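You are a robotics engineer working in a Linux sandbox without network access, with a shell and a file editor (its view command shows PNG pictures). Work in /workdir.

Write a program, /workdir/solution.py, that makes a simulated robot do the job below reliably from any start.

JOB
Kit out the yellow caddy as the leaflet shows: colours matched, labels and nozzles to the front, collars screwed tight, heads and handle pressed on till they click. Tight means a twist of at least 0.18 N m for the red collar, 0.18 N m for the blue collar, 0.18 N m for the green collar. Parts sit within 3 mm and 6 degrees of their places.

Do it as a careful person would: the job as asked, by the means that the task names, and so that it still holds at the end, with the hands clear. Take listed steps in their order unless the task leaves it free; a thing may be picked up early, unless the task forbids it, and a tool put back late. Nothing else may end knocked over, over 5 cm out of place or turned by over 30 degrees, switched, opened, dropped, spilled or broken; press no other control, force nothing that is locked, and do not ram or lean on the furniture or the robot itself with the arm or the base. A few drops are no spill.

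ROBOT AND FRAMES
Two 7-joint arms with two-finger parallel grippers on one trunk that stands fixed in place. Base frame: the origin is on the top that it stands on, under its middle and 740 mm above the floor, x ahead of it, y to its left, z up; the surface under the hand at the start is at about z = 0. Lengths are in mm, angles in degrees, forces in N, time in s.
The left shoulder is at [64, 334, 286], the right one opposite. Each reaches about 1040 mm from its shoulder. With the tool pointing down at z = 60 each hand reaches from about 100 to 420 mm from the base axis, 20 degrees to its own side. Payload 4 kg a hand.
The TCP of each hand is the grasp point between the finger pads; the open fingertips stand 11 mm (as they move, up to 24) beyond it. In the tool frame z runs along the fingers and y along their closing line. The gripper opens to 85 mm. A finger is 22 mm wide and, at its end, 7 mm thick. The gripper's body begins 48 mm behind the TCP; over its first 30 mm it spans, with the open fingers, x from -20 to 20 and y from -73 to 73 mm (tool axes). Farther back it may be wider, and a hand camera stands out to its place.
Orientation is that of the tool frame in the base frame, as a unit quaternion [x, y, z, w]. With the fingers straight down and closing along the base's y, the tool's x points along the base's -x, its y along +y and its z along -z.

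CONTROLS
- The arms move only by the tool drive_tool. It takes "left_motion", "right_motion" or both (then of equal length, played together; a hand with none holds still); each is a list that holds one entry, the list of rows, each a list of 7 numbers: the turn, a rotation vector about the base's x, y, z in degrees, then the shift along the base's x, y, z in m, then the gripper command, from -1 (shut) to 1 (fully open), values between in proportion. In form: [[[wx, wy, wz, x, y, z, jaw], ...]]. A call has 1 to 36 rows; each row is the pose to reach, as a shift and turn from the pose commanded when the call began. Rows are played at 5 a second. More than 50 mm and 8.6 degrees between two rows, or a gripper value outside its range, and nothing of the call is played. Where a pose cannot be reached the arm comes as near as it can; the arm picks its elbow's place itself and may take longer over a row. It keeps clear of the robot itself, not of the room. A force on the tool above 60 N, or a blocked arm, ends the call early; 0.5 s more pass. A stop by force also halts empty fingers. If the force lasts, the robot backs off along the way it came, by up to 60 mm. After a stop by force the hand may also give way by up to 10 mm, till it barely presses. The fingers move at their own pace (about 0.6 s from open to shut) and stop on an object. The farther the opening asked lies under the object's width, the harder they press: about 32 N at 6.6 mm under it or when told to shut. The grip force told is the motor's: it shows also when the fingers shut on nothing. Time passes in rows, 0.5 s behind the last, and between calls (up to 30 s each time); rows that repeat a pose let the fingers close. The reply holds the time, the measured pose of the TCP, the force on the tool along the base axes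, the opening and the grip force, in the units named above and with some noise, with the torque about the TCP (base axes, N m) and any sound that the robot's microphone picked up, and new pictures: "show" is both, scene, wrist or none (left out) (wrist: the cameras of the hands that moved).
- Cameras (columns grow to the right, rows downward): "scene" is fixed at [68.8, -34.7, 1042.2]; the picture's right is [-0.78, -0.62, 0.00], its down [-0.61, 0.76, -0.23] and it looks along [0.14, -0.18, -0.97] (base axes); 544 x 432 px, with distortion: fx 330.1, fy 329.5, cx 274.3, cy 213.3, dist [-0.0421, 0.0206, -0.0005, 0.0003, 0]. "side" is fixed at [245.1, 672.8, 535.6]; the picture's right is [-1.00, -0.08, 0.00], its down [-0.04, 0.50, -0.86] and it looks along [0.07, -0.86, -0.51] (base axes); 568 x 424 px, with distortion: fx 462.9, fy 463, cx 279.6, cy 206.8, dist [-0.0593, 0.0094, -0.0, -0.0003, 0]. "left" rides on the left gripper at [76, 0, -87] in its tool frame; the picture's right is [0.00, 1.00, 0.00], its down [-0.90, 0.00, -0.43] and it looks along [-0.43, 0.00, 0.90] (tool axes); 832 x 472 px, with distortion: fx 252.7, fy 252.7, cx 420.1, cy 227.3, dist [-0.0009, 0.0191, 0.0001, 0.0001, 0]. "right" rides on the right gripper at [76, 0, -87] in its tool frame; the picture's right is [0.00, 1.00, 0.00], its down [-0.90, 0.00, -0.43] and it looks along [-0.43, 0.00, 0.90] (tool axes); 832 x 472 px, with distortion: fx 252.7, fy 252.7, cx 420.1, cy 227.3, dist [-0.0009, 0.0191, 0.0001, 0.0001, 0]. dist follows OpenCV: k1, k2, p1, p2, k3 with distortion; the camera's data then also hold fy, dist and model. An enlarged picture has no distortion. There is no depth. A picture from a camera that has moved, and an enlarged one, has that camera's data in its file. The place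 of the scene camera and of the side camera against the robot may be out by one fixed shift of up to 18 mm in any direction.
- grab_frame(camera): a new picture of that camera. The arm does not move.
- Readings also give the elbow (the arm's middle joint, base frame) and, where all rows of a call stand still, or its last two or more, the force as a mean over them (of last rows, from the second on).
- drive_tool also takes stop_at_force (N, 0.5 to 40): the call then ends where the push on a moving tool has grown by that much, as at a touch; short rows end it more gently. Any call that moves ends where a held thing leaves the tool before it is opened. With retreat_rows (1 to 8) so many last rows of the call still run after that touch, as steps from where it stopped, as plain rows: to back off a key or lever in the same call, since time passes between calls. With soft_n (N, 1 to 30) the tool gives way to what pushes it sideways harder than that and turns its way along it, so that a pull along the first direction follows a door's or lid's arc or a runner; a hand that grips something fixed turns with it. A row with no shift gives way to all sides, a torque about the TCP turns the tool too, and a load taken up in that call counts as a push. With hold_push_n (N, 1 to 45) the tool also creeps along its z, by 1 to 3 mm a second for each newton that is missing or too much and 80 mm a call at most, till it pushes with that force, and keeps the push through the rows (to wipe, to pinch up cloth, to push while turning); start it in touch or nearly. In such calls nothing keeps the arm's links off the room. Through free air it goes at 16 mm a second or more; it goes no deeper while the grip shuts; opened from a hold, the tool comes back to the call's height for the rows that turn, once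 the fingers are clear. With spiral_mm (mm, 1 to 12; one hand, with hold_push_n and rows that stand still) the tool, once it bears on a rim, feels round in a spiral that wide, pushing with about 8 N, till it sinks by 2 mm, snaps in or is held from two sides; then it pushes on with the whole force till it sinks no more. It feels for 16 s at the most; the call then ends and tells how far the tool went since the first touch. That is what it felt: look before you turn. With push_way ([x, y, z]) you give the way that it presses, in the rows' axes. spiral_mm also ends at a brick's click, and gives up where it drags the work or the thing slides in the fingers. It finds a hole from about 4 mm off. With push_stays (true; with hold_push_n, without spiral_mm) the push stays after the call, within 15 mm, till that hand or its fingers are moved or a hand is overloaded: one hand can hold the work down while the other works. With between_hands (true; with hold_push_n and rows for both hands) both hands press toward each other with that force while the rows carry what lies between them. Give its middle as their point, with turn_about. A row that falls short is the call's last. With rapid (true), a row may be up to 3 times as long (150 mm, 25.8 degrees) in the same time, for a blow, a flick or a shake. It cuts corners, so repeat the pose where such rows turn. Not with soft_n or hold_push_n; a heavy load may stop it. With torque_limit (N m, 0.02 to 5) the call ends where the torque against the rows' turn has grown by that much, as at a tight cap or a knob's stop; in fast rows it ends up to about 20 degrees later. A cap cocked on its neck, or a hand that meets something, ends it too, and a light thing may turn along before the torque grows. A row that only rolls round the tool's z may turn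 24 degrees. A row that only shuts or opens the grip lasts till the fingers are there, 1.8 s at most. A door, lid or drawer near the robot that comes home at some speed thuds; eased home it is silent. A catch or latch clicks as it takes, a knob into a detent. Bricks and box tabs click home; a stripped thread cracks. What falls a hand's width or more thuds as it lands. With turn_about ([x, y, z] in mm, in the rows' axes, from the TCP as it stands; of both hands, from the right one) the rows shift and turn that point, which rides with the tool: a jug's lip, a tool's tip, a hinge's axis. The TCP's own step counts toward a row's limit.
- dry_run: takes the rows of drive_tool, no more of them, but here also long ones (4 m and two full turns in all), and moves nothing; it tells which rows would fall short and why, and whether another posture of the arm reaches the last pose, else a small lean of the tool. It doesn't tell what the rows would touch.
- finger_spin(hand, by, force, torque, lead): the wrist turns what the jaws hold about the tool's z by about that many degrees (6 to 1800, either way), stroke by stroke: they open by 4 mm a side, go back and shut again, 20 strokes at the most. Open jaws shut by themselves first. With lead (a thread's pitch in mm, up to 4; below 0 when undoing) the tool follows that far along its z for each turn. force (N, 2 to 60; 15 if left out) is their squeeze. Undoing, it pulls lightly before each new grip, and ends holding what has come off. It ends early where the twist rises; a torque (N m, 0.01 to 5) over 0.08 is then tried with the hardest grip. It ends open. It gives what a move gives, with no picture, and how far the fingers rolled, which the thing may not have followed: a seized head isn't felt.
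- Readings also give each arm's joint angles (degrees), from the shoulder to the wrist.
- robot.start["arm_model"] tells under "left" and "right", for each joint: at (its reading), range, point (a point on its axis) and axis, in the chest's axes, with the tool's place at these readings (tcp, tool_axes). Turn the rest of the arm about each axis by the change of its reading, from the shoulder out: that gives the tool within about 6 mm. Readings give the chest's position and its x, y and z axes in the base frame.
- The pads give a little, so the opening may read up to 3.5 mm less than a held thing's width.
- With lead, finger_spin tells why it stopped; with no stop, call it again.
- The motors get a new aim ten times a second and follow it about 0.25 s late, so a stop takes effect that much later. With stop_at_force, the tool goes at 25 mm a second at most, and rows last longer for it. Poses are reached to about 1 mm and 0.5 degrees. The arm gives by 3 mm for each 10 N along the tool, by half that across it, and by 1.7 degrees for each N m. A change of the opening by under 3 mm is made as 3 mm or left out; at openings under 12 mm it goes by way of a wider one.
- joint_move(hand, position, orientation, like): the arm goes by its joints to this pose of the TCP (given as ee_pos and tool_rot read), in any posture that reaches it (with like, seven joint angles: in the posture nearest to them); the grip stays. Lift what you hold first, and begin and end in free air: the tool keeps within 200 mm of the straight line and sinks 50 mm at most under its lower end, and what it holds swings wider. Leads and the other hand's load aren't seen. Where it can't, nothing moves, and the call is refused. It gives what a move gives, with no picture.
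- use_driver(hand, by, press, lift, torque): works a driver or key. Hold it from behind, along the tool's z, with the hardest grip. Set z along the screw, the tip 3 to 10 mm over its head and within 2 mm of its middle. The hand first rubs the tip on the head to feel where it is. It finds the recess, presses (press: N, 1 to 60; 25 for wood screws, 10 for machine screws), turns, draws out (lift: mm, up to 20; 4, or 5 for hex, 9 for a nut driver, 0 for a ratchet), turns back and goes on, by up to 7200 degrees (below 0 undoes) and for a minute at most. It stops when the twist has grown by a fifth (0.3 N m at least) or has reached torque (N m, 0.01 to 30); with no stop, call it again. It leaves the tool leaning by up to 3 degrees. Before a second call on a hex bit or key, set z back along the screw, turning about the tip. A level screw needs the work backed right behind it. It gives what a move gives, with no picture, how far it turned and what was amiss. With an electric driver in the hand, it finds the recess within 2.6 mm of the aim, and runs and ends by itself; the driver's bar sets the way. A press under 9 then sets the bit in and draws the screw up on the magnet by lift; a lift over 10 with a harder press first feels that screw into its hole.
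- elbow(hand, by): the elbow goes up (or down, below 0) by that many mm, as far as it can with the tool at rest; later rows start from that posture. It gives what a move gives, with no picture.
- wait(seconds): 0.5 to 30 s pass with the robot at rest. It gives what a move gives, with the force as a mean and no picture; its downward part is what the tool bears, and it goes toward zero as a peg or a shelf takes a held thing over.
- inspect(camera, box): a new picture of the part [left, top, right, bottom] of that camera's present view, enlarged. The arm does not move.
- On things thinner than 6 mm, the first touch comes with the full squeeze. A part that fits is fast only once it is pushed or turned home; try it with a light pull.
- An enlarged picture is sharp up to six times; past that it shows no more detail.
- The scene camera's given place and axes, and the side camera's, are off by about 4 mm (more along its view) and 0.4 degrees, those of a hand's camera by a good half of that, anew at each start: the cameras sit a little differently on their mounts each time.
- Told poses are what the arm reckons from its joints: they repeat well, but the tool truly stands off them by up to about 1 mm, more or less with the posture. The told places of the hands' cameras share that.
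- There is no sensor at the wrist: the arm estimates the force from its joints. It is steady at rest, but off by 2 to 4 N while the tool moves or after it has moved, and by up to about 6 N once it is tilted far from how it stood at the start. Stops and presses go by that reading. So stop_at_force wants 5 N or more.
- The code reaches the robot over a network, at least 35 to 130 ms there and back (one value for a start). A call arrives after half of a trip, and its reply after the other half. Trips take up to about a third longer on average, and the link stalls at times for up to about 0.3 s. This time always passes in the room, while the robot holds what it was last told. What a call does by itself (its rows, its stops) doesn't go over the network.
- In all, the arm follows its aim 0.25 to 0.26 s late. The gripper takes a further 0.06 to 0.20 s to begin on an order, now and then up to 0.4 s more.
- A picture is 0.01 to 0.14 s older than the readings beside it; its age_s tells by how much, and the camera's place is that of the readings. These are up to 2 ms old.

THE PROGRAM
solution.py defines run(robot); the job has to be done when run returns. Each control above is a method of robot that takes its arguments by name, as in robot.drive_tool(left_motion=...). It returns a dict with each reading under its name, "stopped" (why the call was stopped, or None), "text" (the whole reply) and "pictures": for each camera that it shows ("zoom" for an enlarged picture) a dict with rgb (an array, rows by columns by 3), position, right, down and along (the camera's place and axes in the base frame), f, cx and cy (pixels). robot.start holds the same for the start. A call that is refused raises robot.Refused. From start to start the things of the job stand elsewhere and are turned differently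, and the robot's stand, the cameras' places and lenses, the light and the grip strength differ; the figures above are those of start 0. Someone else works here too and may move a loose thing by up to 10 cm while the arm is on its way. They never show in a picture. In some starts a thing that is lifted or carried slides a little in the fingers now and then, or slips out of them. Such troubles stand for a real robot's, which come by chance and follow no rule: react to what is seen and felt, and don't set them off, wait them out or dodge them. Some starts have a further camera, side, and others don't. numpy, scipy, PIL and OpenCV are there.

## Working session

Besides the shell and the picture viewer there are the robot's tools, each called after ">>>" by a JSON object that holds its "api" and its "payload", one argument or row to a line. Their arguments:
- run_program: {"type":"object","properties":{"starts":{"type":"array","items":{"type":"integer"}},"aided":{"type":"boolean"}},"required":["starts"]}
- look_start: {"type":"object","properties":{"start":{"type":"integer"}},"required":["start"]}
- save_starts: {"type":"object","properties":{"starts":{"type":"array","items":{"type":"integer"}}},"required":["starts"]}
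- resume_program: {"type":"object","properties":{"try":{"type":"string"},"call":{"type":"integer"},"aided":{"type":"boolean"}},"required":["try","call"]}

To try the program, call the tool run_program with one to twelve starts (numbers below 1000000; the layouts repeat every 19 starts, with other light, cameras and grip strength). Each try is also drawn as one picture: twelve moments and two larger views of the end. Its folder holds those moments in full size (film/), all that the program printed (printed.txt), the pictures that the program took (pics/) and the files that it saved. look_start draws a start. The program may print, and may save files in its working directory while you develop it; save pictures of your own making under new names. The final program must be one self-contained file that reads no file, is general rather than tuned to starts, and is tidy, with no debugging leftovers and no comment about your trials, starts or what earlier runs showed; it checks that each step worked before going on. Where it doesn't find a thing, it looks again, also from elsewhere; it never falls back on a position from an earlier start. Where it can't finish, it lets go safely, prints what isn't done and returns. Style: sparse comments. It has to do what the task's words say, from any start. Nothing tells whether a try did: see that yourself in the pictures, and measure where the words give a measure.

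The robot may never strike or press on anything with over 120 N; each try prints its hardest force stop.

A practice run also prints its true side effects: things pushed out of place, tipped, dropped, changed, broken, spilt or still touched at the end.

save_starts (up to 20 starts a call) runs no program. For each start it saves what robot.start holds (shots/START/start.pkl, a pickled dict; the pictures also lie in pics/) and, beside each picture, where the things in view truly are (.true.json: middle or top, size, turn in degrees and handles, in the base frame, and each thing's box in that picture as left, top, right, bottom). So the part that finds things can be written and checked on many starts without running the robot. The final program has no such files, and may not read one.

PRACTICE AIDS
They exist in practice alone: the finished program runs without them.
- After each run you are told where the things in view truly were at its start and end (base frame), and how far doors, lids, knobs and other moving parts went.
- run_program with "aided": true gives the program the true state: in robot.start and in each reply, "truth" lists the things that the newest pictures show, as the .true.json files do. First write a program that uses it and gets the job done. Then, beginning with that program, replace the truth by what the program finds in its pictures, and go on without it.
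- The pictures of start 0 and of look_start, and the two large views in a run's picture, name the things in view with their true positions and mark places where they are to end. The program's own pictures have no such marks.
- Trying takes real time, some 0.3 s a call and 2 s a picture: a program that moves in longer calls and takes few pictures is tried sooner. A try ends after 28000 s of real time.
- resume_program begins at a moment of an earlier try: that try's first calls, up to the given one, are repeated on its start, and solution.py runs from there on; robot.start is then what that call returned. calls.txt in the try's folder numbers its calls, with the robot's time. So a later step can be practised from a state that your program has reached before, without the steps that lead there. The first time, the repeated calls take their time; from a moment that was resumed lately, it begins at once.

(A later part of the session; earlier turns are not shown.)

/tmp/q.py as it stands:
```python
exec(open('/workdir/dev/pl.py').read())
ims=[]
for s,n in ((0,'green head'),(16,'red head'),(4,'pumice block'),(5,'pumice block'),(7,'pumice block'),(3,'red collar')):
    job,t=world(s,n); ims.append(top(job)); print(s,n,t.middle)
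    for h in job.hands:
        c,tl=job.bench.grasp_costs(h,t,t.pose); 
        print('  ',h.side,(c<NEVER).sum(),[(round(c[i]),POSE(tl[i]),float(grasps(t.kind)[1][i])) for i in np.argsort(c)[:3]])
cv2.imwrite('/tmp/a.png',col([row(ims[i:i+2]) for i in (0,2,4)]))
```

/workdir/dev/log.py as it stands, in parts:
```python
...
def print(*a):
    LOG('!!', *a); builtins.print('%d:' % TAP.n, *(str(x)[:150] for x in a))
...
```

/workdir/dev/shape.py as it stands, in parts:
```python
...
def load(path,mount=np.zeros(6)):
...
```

```bash
cd /workdir; cat dev/st.py dev/pcase.py tools/odd.py tools/lg.sh; cat dev/fake.py
```

```text
# states(run,name,lo,hi) -> yields (job, args, n) rebuilt from the run's log.pkl
exec(open('/workdir/dev/sv.py').read())
def POSE(p): return '(%.0f %.0f %.0f|%.0f %.0f)' % (*p[:3, 3], heading(p[:, 0]), lean(-p[:3, 2]))
def allp(path):
    f=open(path,'rb')
    while True:
        try: yield pickle.load(f)
        except EOFError: return
def vnums(a): return sum(map(vnums,a),[]) if isinstance(a,list) else [a['V']] if isinstance(a,dict) and 'V' in a else []
def states(run,name,lo=0,hi=None,what=''):
    hi=(lo or 9999) if hi is None else hi
    S=[s for s in allp(f'/workdir/runs/{run}/log.pkl') if s['name']==name and lo<=s['n']<=hi and what in str(s['args'][:1])+str([h['held'] for h in s['hands'].values()])]
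    class R: pass
    r=R(); r.start=next(allp(f'/workdir/runs/{run}/replies.pkl'))[2]
    for p in r.start['pictures'].values(): p['rgb']=cv2.imdecode(p['rgb'],1)
    need=sorted(set(vnums([s['args'] for s in S]))); it=iviews(run,need) if need else iter(()); V={}
    for s in S:
        while any(n not in V for n in vnums(s['args'])): v=next(it); V[v.n]=v
        for n in [n for n in V if n<min(vnums(s['args']) or [0])-25]: del V[n]
        job=Job(r); T={t.name:t for t in job.bench.things}; H={h.side:h for h in job.hands}
        def D(a): return [D(x) for x in a] if isinstance(a,list) else (T[a['T']] if 'T' in a else H[a['H']] if 'H' in a else V[a['V']]) if isinstance(a,dict) else a
        for d,o in ((s['things'],T),(s['hands'],H)):
            for k in d: vars(o[k]).update({a:D(b) for a,b in d[k].items()})
        job.bench.ground=s['ground']; job.origin=s['origin']; job.T=T; job.first_hold=s.get('first_hold',next((h.hold for h in job.hands if h.held),None))
        if len(s['ground'])>4: job.bench.fence=ConvexHull(s['ground']).equations
        yield job,D(s['args']),s['n']
def err(t,v):
    W={CADDY:'cleaning caddy',BOTTLE:'sprayer bottle',TUBE:'dip tube',COLLAR:' collar',HEAD:'trigger head',BRUSH:'scrubbing',PUMICE:'pumice',HANDLE:'caddy handle'}
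    c=t.middle
    X=[x for x in v.truth if W[t.kind] in x['name'] and (t.colour not in COLOURS or x['name'].startswith(t.colour))]
    if not X: return None,None
    x=min(X,key=lambda x:np.linalg.norm(c-x['centre'])); return c-x['centre'],x
exec(open('/workdir/dev/pl.py').read())
def case(s,n,done=(),step=3):
    job,t=world(s,n)
    for p in job.parts:
        if p.name in done: p.pose=job.goal(p)
    h,k,tool,stop=job.bench.transfer(t,job.goal(t),True)
    print([(x.side,job.bench.grasp_costs(x,t,t.pose)[0].min().round(),job.bench.grasp_costs(x,t,job.goal(t))[0].min().round()) for x in job.hands])
    h.held,h.hold,h.width=t,inverse(grasps(t.kind)[0][k]),grasps(t.kind)[1][k]; h.pose=shift(z=MOUTH[t.kind]+20)@tool; h.joints=h.linkage.joints(h.pose[None])[0]
    g=job.goal(t) if stop is None else stop
    c,spin=job.bench.landing(h,g); G=shift(z=MOUTH[t.kind]+28)@g@spin@inverse(h.hold); rc,P=job.bench.route(h,G)
    print(s,n,h.side,POSE(h.pose),POSE(G),rc,h.joints,h.linkage.joints(G[None])[0])
    if P is not None and step:
        J=h.linkage.joints(P); st=h.linkage.strain(J); a=job.bench.awkwardness(h,P)-st
        cr=job.bench.crowding(P,gripper_balls(h.width),40,[t])
        for i in range(0,25,step): print('  ',POSE(P[i]),J[i].round(),'%.0f %.0f %.0f'%(st[i],a[i],cr[i]))
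def why(job,h,t,pose,n=6,mx=60):
    local,w,op,base=grasps(t.kind); tools=(likenesses(t.kind,pose)[:,None]@local); idx=np.tile(np.arange(len(local)),len(tools)); tools=tools.reshape(-1,4,4)
    ok=(lean(-tools[:,:3,2])<mx)&(np.abs(tools[:,2,1])<.36); tools,idx=tools[ok],idx[ok]
    lift=shift(z=max(190-apply(pose,t.kind.hull)[:,2].min(),50))
    st=[h.linkage.strain(h.linkage.joints(p)) for p in (tools,lift@tools,tools@shift(z=-HOVER))]
    aw=[job.bench.awkwardness(h,p)-s for p,s in zip((tools,lift@tools,tools@shift(z=-HOVER)),st)]
    cr=np.array([job.bench.crowding(p[None],gripper_balls(op[i]),7,[t])[0] for p,i in zip(tools,idx)])
    tot=sum(st)+sum(aw)+cr
    for i in np.argsort(tot)[:n]: print(h.side,POSE(tools[i]),w[idx[i]],op[idx[i]],'strain',[round(s[i]) for s in st],'near',[round(s[i]) for s in aw],'crowd',round(cr[i]))
# odd.py RUN... : only the unusual lines of a log
import sys,re
for run in sys.argv[1:]:
    run=run.rstrip('/').split('/')[-1]
    L=open(f'/workdir/runs/{run}/log.txt').read().split('\n'); print('==',run,L[-2].split()[:2]); prev=''
    for l in L:
        l=re.sub(' +',' ',l).strip().replace('[ ','[').replace('(tilt 0) ','').replace('drive_tool ','').replace('stop_at_force','feel').replace('stopped in row','')
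        w=l.split(' ')
        if len(w)<3: continue
        if not w[0].isdigit(): print(l[:200]); continue
        n=int(w[0]); odd=False
        m=re.search(r'ERR \[([^\]]*)\]',l); e=[float(x) for x in m.group(1).split()] if m else [0,0,0]
        s=re.search(r'sup (\S+)',l); s=float(s.group(1)) if s else 1
        if '!!' in l or 'REFUSED' in l or 'glance True' in l or ' stop (' in l: odd=True
        if 'False' in l and 'glance' not in l and n>37 and 'done=' not in l: odd=True
        if w[2]=='spot' and n>37: odd=True
        if n>37 and (max(abs(e[0]),abs(e[1]))>2.2 or abs(e[2])>2.7 or s<0.5) and 'glance' not in l: odd=True
        if w[2]=='check_hold':
            c=[float(x) for x in re.findall(r'\[([^\]]*)\]',l)[-1].split()]
            if max(map(abs,c))>2: odd=True
        if "'feel'" in l and "'feel'" in prev: odd=True
        if "'feel': 12" in l and 'FORCE' in l or "push_n': 45" in l or 'heard' in l and 'push' not in l or 'finger_spin' in l and 'torque asked' not in l: odd=True
        if odd and 'kitted' not in l: print(' '.join([w[0]]+w[2:])[:175])
        if w[2] not in('route','elbow'): prev=l
#!/bin/sh
# lg.sh run from to [grep -v pattern]
grep -v -E "${4:-route|glance False|confirm caddy True|swing}" /workdir/runs/$1/log.txt | sed 's/  */ /g; s/stopped in row//; s/drive_tool//; s/\[ /[/g; s/(tilt 0) //; s/stop_at_force/feel/' | awk -v a=$2 -v b=$3 '$1>=a && $1<=b' | cut -d' ' -f2,4- | cut -c1-200
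# kinematic fake robot with perfect perception.  fake.py full S...   |   fake.py drop word seed0 seed1
exec(open('/workdir/dev/pl.py').read()); exec(open('/workdir/dev/kin2.py').read())
import builtins,os
V=os.environ.get('V')
class Fake:
    class Refused(Exception): pass
    def __init__(s,job,rng=None):
        s.job,s.rng,s.n,s.notes,s.drop=job,rng,0,[],None; job.robot=s; s.q={}; s.sag=0; s.ymin=0; s.q3=0; s.el=0; s.takes=[]
        for h in job.hands: h.robot=s; s.q[h]=h.joints.copy(); h.width=85.
        s.true={t:t.pose for t in job.bench.things}; s.w={h:85. for h in job.hands}
    def reply(s,h,stopped=None):
        T,_,e=fk(h.linkage,s.q[h]); s.n+=1; k=h.side+'_'
        return {k+'ee_pos':T[:3,3],k+'tool_rot':Rotation.from_matrix(T[:3,:3]).as_quat(),k+'width':s.w[h],k+'joint angles':s.q[h],k+'elbow':e,'stopped':stopped,'text':'snap'}
    def drive_tool(s,**kw):
        h=s.job.left if 'left_motion' in kw else s.job.right; rows=kw[h.side+'_motion'][0]; P=fk(h.linkage,s.q[h])[0]; last=P; assert len(rows)<=36
        for r in rows:
            G=nudged(P,np.r_[np.array(r[3:6])*1000,r[:3]]); d,a=gap(last,G); last=G
            if d>50 or a>8.6: s.notes.append('REFUSED'); raise s.Refused('step')
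        for r in rows:
            G=nudged(P,np.r_[np.array(r[3:6])*1000,r[:3]]); s.q[h]=reach(h.linkage,s.q[h],G); T,_,e=fk(h.linkage,s.q[h])
            sag=np.linalg.norm(h.linkage.elbows(h.linkage.joints(T[None]))-e); s.sag=max(s.sag,sag); s.ymin=min(s.ymin,e[1]); s.q3=max(s.q3,abs(s.q[h][2]))
            if V=='2': builtins.print('     ',POSE(T),s.q[h].round(),round(sag))
            if max(gap(T,G))>6: s.notes.append('short '+h.side+POSE(G)+str(s.q[h].round())); break
        s.w[h]=(rows[-1][6]+1)/2*85
        if s.w[h]==0 and s.want: s.w[h]=s.want
        if V and len(rows)>2: builtins.print('   ',h.side,POSE(T),s.q[h].round(),round(sag))
        return s.reply(h)
    def elbow(s,hand,by): h=getattr(s.job,hand); s.q[h]=lift_elbow(h.linkage,s.q[h],by); s.el+=1; V and builtins.print('    elbow',s.q[h].round()); return s.reply(h)
    def joint_move(s,hand,like,position,orientation):
        h=getattr(s.job,hand); G=shift(*position); G[:3,:3]=Rotation.from_quat(orientation).as_matrix(); s.q[h]=reach(h.linkage,np.clip(like,h.linkage.low,h.linkage.high),G); return s.reply(h)
    def finger_spin(s,hand,**kw): return s.reply(getattr(s.job,hand),'torque asked')
def print(*a): FK.notes.append(' '.join(map(str,a)).replace('Setback: ','')); V and builtins.print('!!',*a)
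Hand.enlarge=lambda s,*a:None
def _seen(s,t,*a): s.note(t,s.robot.true[t]); s.read_label(t,[]); return True
Job.spot=Job.confirm=_seen; Job.glance=Job.check_hold=lambda s,*a:False
def _ins(s,t,v): t.pose=s.robot.true[t]=shift(z=0 if t.fast else LOOSE[t.kind])@s.goal(t); return True
Job.inspect=_ins
def _lab(s,b,v):
    if b.kind is BOTTLE and not tilted(b): b.label_votes=np.array([1.,0,0,0])
Job.read_label=_lab
_feel=Hand.feel
Hand.feel=lambda s,g,*a:_feel(s,shift(z=7*bool(s.held))@g,*a)
_lg=Job.let_go
def lg(s,h,*a):
    if h.held: s.robot.true[h.held]=h.held.pose
    return _lg(s,h,*a)
Job.let_go=lg
_tr=Bench.transfer
def tr(s,t,*a):
    if any('no room' in n for n in FK.notes): raise Trouble('no room')
    r=_tr(s,t,*a); FK.want=grasps(t.kind)[1][r[1]]
    x='%s%s w%.0f'%(r[0].side[0],POSE(r[2]),FK.want)+('' if r[3] is None else ' >(%.0f %.0f %.0f|%.0f)'%(*r[3][:3,3],lean(r[3][:3,2]))); FK.takes.append(x); V and builtins.print(t.name,x); return r
Bench.transfer=tr
def scatter(job,t,rng):
    a,b=t.middle[:2],job.goal(t)[:2,3]; u=rng.random()
    for k in range(5000):
        rests=t.kind.rests[(0 if t.kind is COLLAR else 1):]; rest=rests[rng.integers(len(rests))]; p=a+u*(b-a)+rng.normal(size=2)*(25+k/4)
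        pose=upright(*p,0,rng.random()*360)@shift(*-apply(rest,t.kind.mesh.middle)[:2])@rest
        if any((np.abs(apply(inverse(o.pose),[*p,0]))<o.kind.mesh.high)[:2].all() for o in(job.caddy,job.rack)): pose=shift(z=8)@pose
        hull=apply(pose,np.vstack([t.kind.hull,t.kind.tinted[:,:3]]))
        if hull[:,0].max()<480 and hull[:,0].min()>75 and hull[:,1].min()>job.bench.ground[:,1].min()-30 and np.hypot(hull[:,0]-60,abs(hull[:,1])-330).min()>50 and all(distances(apply(inverse(o.pose),hull),o.kind.solids).min()>-.3 for o in job.bench.others(t)): return pose
def dropcase(word,seed):
    rng=np.random.default_rng(seed); s=seed%19; names=[t.name for t in world(s)[0].parts if word in t.name]
    job,t=world(s,names[rng.integers(len(names))]); t.pose=scatter(job,t,rng); job.bench.widen(); park(job); return job,t
def summary(): return 'n%d el%d sag%.0f y%.0f q3 %.0f'%(FK.n,FK.el,FK.sag,FK.ymin,FK.q3)
if len(sys.argv)>1 and sys.argv[1]=='full':
    for s in map(int,sys.argv[2:]):
        job,_=world(s); FK=Fake(job); job.survey=lambda:0; t0=time.time(); job.work()
        builtins.print(s,'%.0fs'%(time.time()-t0),summary(),[t.name for t in job.parts if not t.done],FK.notes[:4],flush=True)
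if len(sys.argv)>1 and sys.argv[1]=='drop':
    ok=[]
    for seed in range(int(sys.argv[3]),int(sys.argv[4])):
        job,t=dropcase(sys.argv[2],seed); FK=Fake(job); c=t.middle; job.step([t]); ok.append(t.done)
        if not t.done or FK.notes or len(FK.takes)>3: builtins.print(seed,t.name,c.round(),t.done,summary(),FK.takes[:3],list(dict.fromkeys(FK.notes))[:3],flush=True)
    builtins.print(sys.argv[2],sum(ok),'of',len(ok))
```

```bash
cd /workdir; tools/lg.sh 021_start50 340 365 | cut -c1-330; echo; tools/lg.sh 021_start50 455 475 | cut -c1-330
```

```text
341 elbow {'hand': 'right', 'by': 85.68843851083503} -12.6 None
344 spot red dip tube False lost sup 0.38
348 . joint_move {} right [527.9, -323.8, 617.3] F [-0.8, -2.8, -0.3] w 84.8 ['the right upper arm leant on something, up to 66 N', 'stopped (right hand): the arm was blocked (upper arm on something o
349 .  {} left [414.8, 330.4, 642.3] F [0.5, -1.1, 0.4] w 85.1 ['the right upper arm leant on something, up to 40 N']
350 .  {} left [369.2, 330.8, 419.9] F [-1.0, 0.2, 1.1] w 85.1 ['the right upper arm leant on something, up to 22 N']
351 .  {} left [271.6, 370.3, 320.2] F [-0.2, -1.4, 0.5] w 85.1 ['the right upper arm leant on something, up to 24 N']
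355 .  {} right [439.9, -327.6, 507.9] F [-1.5, -1.5, -0.5] w 84.8 ['the right upper arm leant on something, up to 15 N']
357 REFUSED joint_move it found no way there; nothing moved
357 !! Setback: it found no way there; nothing moved
358 .  {} right [416.4, -328.4, 624.5] F [-0.3, -2.9, 0.7] w 84.8 ['the right upper arm leant on something, up to 83 N', ' 7 (right hand): the arm was blocked (upper arm on something outside); the com
359 .  {} right [394.4, -329.7, 546.5] F [-0.1, -1.7, 0.8] w 84.8 ['the right upper arm leant on something, up to 25 N']
359 !! Setback: the right hand fell short ( 7 (right hand): the arm was blocked (upper arm on something outside); the commanded pose is now the measured one)

456 elbow {'hand': 'right', 'by': 59.99771804024198} -7.2 None
459 spot green dip tube False lost sup 0.37
469 spot green dip tube False lost sup 0.50
470 .  {} right [279.4, -182.8, 350.8] F [-1.1, -0.5, 0.9] w 84.8 ['the right upper arm leant on something, up to 59 N', ' 6 (right hand): the arm was blocked (upper arm on something outside); the com
471 .  {} right [246.5, -132.4, 331.0] F [-1.0, -1.2, -0.5] w 84.8 ['the right upper arm leant on something, up to 33 N']
471 !! Setback: the right hand fell short ( 6 (right hand): the arm was blocked (upper arm on something outside); the commanded pose is now the measured one)
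472 .  {} right [297.9, -163.0, 504.9] F [-0.1, 0.0, 0.4] w 84.8 ['the right upper arm leant on something, up to 10 N']
```

```bash
cd /workdir; cat tools/q.py; python3 tools/q.py 021_start50 330 362 0 | cut -c1-200; echo;  python3 tools/q.py 021_start50 455 475 0| cut -c1-200
```

```text
import pickle,sys,numpy as np
from scipy.spatial.transform import Rotation as Ro
np.set_printoptions(precision=0,suppress=True,linewidth=200)
f=open(f'/workdir/runs/{sys.argv[1]}/replies.pkl','rb')
for i in range(int(sys.argv[3])+1):
    n,kw,r=pickle.load(f)
    if i<int(sys.argv[2]) or n=='inspect': continue
    if isinstance(r,str): print(i,n,'REFUSED',r[:200]); continue
    h=kw.get('hand') or ('left' if 'left_motion' in kw else 'right'); M=Ro.from_quat(r[h+'_tool_rot']).as_matrix(); I=lambda a:' '.join('%d'%round(x) for x in a)
    ex=[l[:int(sys.argv[4]) if len(sys.argv)>4 else 200] for l in r['text'].split('\n') if not l.startswith(("left_","right_","chest","clock","hardest","stops so")) and "joints allow" not in l]
    print(i,h[0],n[:5],'(',I(r[h+'_ee_pos']),'|',I(np.degrees([np.arctan2(M[1,0],M[0,0]),np.arccos(min(1,-M[2,2]))])),') q',I(r[h+'_joint angles']),'el',I(r[h+'_elbow']),'w',r[h+'_width'],*ex)
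332 l drive ( 331 177 370 | 20 5 ) q 22 3 -5 92 -2 89 -47 el 82 327 706 w 85.1
333 l drive ( 370 329 420 | 0 10 ) q 5 7 6 79 0 104 1 el 110 331 704 w 85.1
334 l drive ( 415 330 642 | 0 40 ) q 10 -14 6 68 4 86 -3 el -38 353 694 w 85.1
335 l drive ( 460 330 865 | -14 90 ) q 8 -22 3 75 8 38 -6 el -98 357 675 w 85.1
336 r drive ( 416 -330 642 | 0 40 ) q 0 -14 0 68 0 86 0 el -39 -336 695 w 84.8
337 r drive ( 370 -330 420 | 0 10 ) q 0 7 0 79 0 104 0 el 110 -335 704 w 84.8
338 r drive ( 292 -192 389 | 43 7 ) q 13 -1 -14 93 -3 94 16 el 51 -338 706 w 84.8
339 r drive ( 200 -30 352 | 93 3 ) q 33 6 -32 94 0 83 28 el 95 -315 705 w 84.8
340 r drive ( 123 107 320 | 135 0 ) q 54 24 -43 80 16 82 39 el 164 -200 672 w 84.8
341 r elbow ( 123 107 320 | 135 0 ) q 73 19 -13 81 4 80 50 el 106 -202 684 w 84.8 
345 r drive ( 201 -31 352 | 92 4 ) q 59 4 -3 94 -3 83 31 el 79 -308 706 w 84.8
346 r drive ( 292 -193 388 | 43 7 ) q 40 -2 13 94 -3 94 15 el 53 -343 706 w 84.8
347 r drive ( 370 -330 420 | 0 10 ) q 28 7 34 80 -3 104 5 el 110 -310 703 w 84.8
348 r joint ( 528 -324 617 | 0 56 ) q 26 -13 18 85 8 52 -6 el -24 -376 696 w 84.8  
349 l drive ( 415 330 642 | 0 40 ) q 9 -14 5 67 3 86 -2 el -36 351 695 w 85.1 
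350 l drive ( 369 331 420 | 0 10 ) q 7 7 8 80 -1 104 1 el 110 330 704 w 85.1 
351 l drive ( 272 370 320 | 35 0 ) q 2 -13 10 115 2 78 -28 el -35 338 696 w 85.1 
355 r drive ( 440 -328 508 | 1 19 ) q 24 -4 23 76 1 88 0 el 37 -347 706 w 84.8 
356 r drive ( 369 -330 420 | 0 10 ) q 21 7 25 80 -2 104 4 el 110 -317 703 w 84.8
357 joint_move REFUSED it found no way there; nothing moved
358 r drive ( 416 -328 624 | 0 36 ) q 27 -13 16 67 10 90 -8 el -17 -376 697 w 84.8  
359 r drive ( 394 -330 546 | 0 19 ) q 26 -8 20 72 5 97 -4 el 13 -359 703 w 84.8 
360 r drive ( 370 -330 420 | 0 10 ) q 21 7 25 80 -2 104 4 el 110 -317 703 w 84.8
361 r joint ( 460 -330 865 | 90 90 ) q 0 -22 0 75 0 37 0 el -99 -336 675 w 84.8
362 l drive ( 291 249 320 | -10 0 ) q 16 -8 -2 112 0 76 -8 el 2 353 702 w 85.1

455 r drive ( 141 105 321 | 155 0 ) q 59 21 -31 81 11 81 65 el 143 -205 679 w 84.8
456 r elbow ( 141 105 321 | 155 0 ) q 74 19 -7 82 3 80 73 el 101 -202 685 w 84.8 
460 r drive ( 319 115 319 | 130 0 ) q 61 29 2 66 -1 86 71 el 163 -156 655 w 84.8
464 r drive ( 289 37 320 | 64 0 ) q 68 17 14 84 -4 80 10 el 113 -216 687 w 84.8
465 r drive ( 259 -39 320 | -2 0 ) q 74 6 21 98 -2 77 -54 el 79 -285 704 w 84.8
466 r drive ( 232 -108 320 | -60 0 ) q 73 -4 19 108 1 76 -114 el 58 -357 706 w 84.8
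470 r drive ( 279 -183 351 | -39 4 ) q 96 -9 54 103 6 86 -82 el 74 -390 702 w 84.8  
471 r drive ( 246 -132 331 | -53 1 ) q 94 -8 43 107 4 79 -106 el 71 -382 703 w 84.8 
472 r drive ( 298 -163 505 | -45 3 ) q 86 -1 52 70 -1 112 -79 el 68 -331 707 w 84.8 
473 r drive ( 370 -331 420 | 0 10 ) q 48 9 58 80 -6 104 10 el 115 -283 700 w 84.8
474 r joint ( 460 -330 865 | 180 90 ) q 1 -22 0 75 1 37 0 el -100 -337 675 w 84.8
475 l drive ( 415 330 643 | 0 40 ) q 1 -13 1 67 0 86 0 el -37 337 695 w 28.2
```

```bash
cd /workdir; ls runs/021_start50 runs/021_start50/film | head -40
```

```text
runs/021_start50:
calls.txt
film
film.png
log.pkl
log.txt
pics
printed.txt
replies.pkl
solution.py

runs/021_start50/film:
00_0s.png
01_81s.png
02_134s.png
03_196s.png
04_307s.png
05_474s.png
06_731s.png
07_957s.png
08_1198s.png
09_1411s.png
10_1753s.png
11_2114s.png
```

```bash
cd /workdir; export OMP_NUM_THREADS=1 OPENBLAS_NUM_THREADS=1; cat dev/pl.py dev/kin2.py dev/sv.py; python3 - <<'E'
import pickle
r=pickle.load(open('runs/021_start50/replies.pkl','rb'))[2]
print(r['arm_model']['right']['range'], r['arm_model']['left']['range'])
E
```

```text
exec(open('/workdir/dev/shape.py').read())
import sys,time
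def POSE(p): return '(%.0f %.0f %.0f|%.0f %.0f)' % (*p[:3, 3], heading(p[:, 0]), lean(-p[:3, 2]))
class R: pass
def world(s,upto=None):
    r=R(); r.start=pickle.load(open(f'/workdir/shots/{s}/start.pkl','rb')); job=Job(r); T=truethings(s)
    for t in job.bench.things:
        x=[x for x in T if x.kind is t.kind and x.colour==t.colour][0]; T.remove(x); t.pose=x.pose
        if getattr(x,'tilt',0)>20: t.pose=pickle.load(open(f'/workdir/dev/poses/poses_{s+19}','rb'))[job.bench.things.index(t)]
    job.bench.widen(); park(job)
    for t in job.parts if upto else []:
        if t.name==upto: return job,t
        t.pose=job.goal(t); t.aboard=t.done=True
    return job,None
def park(job):
    for h in job.hands: h.pose=h.home; h.joints=h.linkage.joints(h.pose[None])[0]; h.elbow=h.linkage.shoulder+[0,0,420]
def top(job,tools=(),k=.5):
    im=np.full((int(700*k),int(1300*k),3),255,np.uint8); P=lambda p:np.int32(np.c_[650-p[...,1].ravel(),600-p[...,0].ravel()]*k)
    C={'red':(0,0,255),'blue':(255,0,0),'green':(0,160,0),'yellow':(0,200,230),'orange':(0,128,255)}
    for t in job.bench.others():
        for x,y,z0,z1,hx,hy,r in t.kind.solids:
            cv2.polylines(im,[cv2.convexHull(P(apply(t.pose,np.vstack([ring(hx,hy,max(r,.1),z) for z in(z0,z1)])+[x,y,0])))],True,C.get(t.colour,(80,80,80)))
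    for c,r in ((np.zeros(3),68),*((h.linkage.shoulder,62) for h in job.hands)): cv2.circle(im,P(c)[0].tolist(),int(r*k),(0,0,0),2)
    cv2.polylines(im,[cv2.convexHull(P(job.bench.ground))],True,(200,200,200))
    for tl in tools:
        for b in gripper_balls(60): cv2.circle(im,P(apply(tl,b[:3]))[0].tolist(),int(b[3]*k),(255,0,255))
    return im
# differential model of the real arm
def fk(L,q):
    T=np.eye(4); J=np.zeros((6,7)); P=[];A=[]
    for p,a,x in zip(L.points,L.axes,q):
        P.append(T[:3,:3]@p+T[:3,3]); A.append(T[:3,:3]@a); M=turn(a,x); M[:3,3]=p-M[:3,:3]@p; T=T@M
    T=T@L.tool; P=np.array(P);A=np.array(A)
    J[:3]=np.radians(np.cross(A,T[:3,3]-P)).T; J[3:]=A.T
    return T,J,L.elbows(np.array(q)[None])[0]
W=np.r_[[1e-3]*3,[np.pi/180]*3]*180/np.pi
def reach(L,q,goal):
    q=np.array(q,float)
    for i in range(25):
        T,J,_=fk(L,q); e=difference(T,goal)
        if np.abs(e).max()<.1: break
        J=J*W[:,None]; e=e*W; free=np.ones(7)
        for k in range(2):
            d=(J*free).T@np.linalg.solve((J*free)@J.T+1e-4*np.eye(6),e); free*=~(((q>=L.high)&(d>0))|((q<=L.low)&(d<0)))
            if free.all(): break
        q=np.clip(q+d*min(1,3/np.abs(d).max()),L.low,L.high)
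    return q
def lift_elbow(L,q,by):
    q=np.array(q,float); T,J,e0=fk(L,q); z=e0[2]
    for i in range(200):
        n=np.linalg.svd(fk(L,q)[1])[2][-1]*3; c=[q+n,q-n]; c=[x for x in c if (x<L.high).all() and (x>L.low).all()]
        if not c: break
        zs=L.elbows(np.array(c))[:,2]
        if zs.max()<z+.3 or z>e0[2]+by: break
        q=reach(L,c[zs.argmax()],T); z=zs.max()
    return q
exec(open('/workdir/dev/rv.py').read())
import sys,time
def surveyviews(s,run='012'):
    global mounts
    old=mounts; mounts=lambda r:{'left':np.eye(4),'right':np.eye(4)}
    V=list(iviews(f'{run}_start{s}',range(37))); T=truethings(s); mounts=old
    calibrate([[v for v in V if v.hand==h] for h in('left','right')],[t for t in T if getattr(t,'tilt',0)==0])
    return V,T
def crop(v,c,r,items=(),size=330):
    p=v.project(c); k=size/2/(r*v.scale(c)); M=np.array([[k,0,size/2-k*p[0]],[0,k,size/2-k*p[1]]])
    im=cv2.warpAffine((255*(v.rgb[:,:,::-1]/255.)**.6).astype(np.uint8),M,(size,size),flags=cv2.INTER_CUBIC)
    for t in items:
        q,w=t.kind.mesh.edges(apply(inverse(t.pose),v.eye),r/40)
        for u in v.project(apply(t.pose,q)): cv2.circle(im,tuple(int(round(a*16)) for a in np.clip(M@[*u,1],-999,999)),10,(255,0,255),-1,cv2.LINE_AA,4)
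    return im
[[-175.0, 175.0], [-126.0, 126.0], [-175.0, 175.0], [2.0, 145.0], [-175.0, 175.0], [-117.0, 117.0], [-175.0, 175.0]] [[-175.0, 175.0], [-126.0, 126.0], [-175.0, 175.0], [2.0, 145.0], [-175.0, 175.0], [-117.0, 117.0], [-175.0, 175.0]]
```

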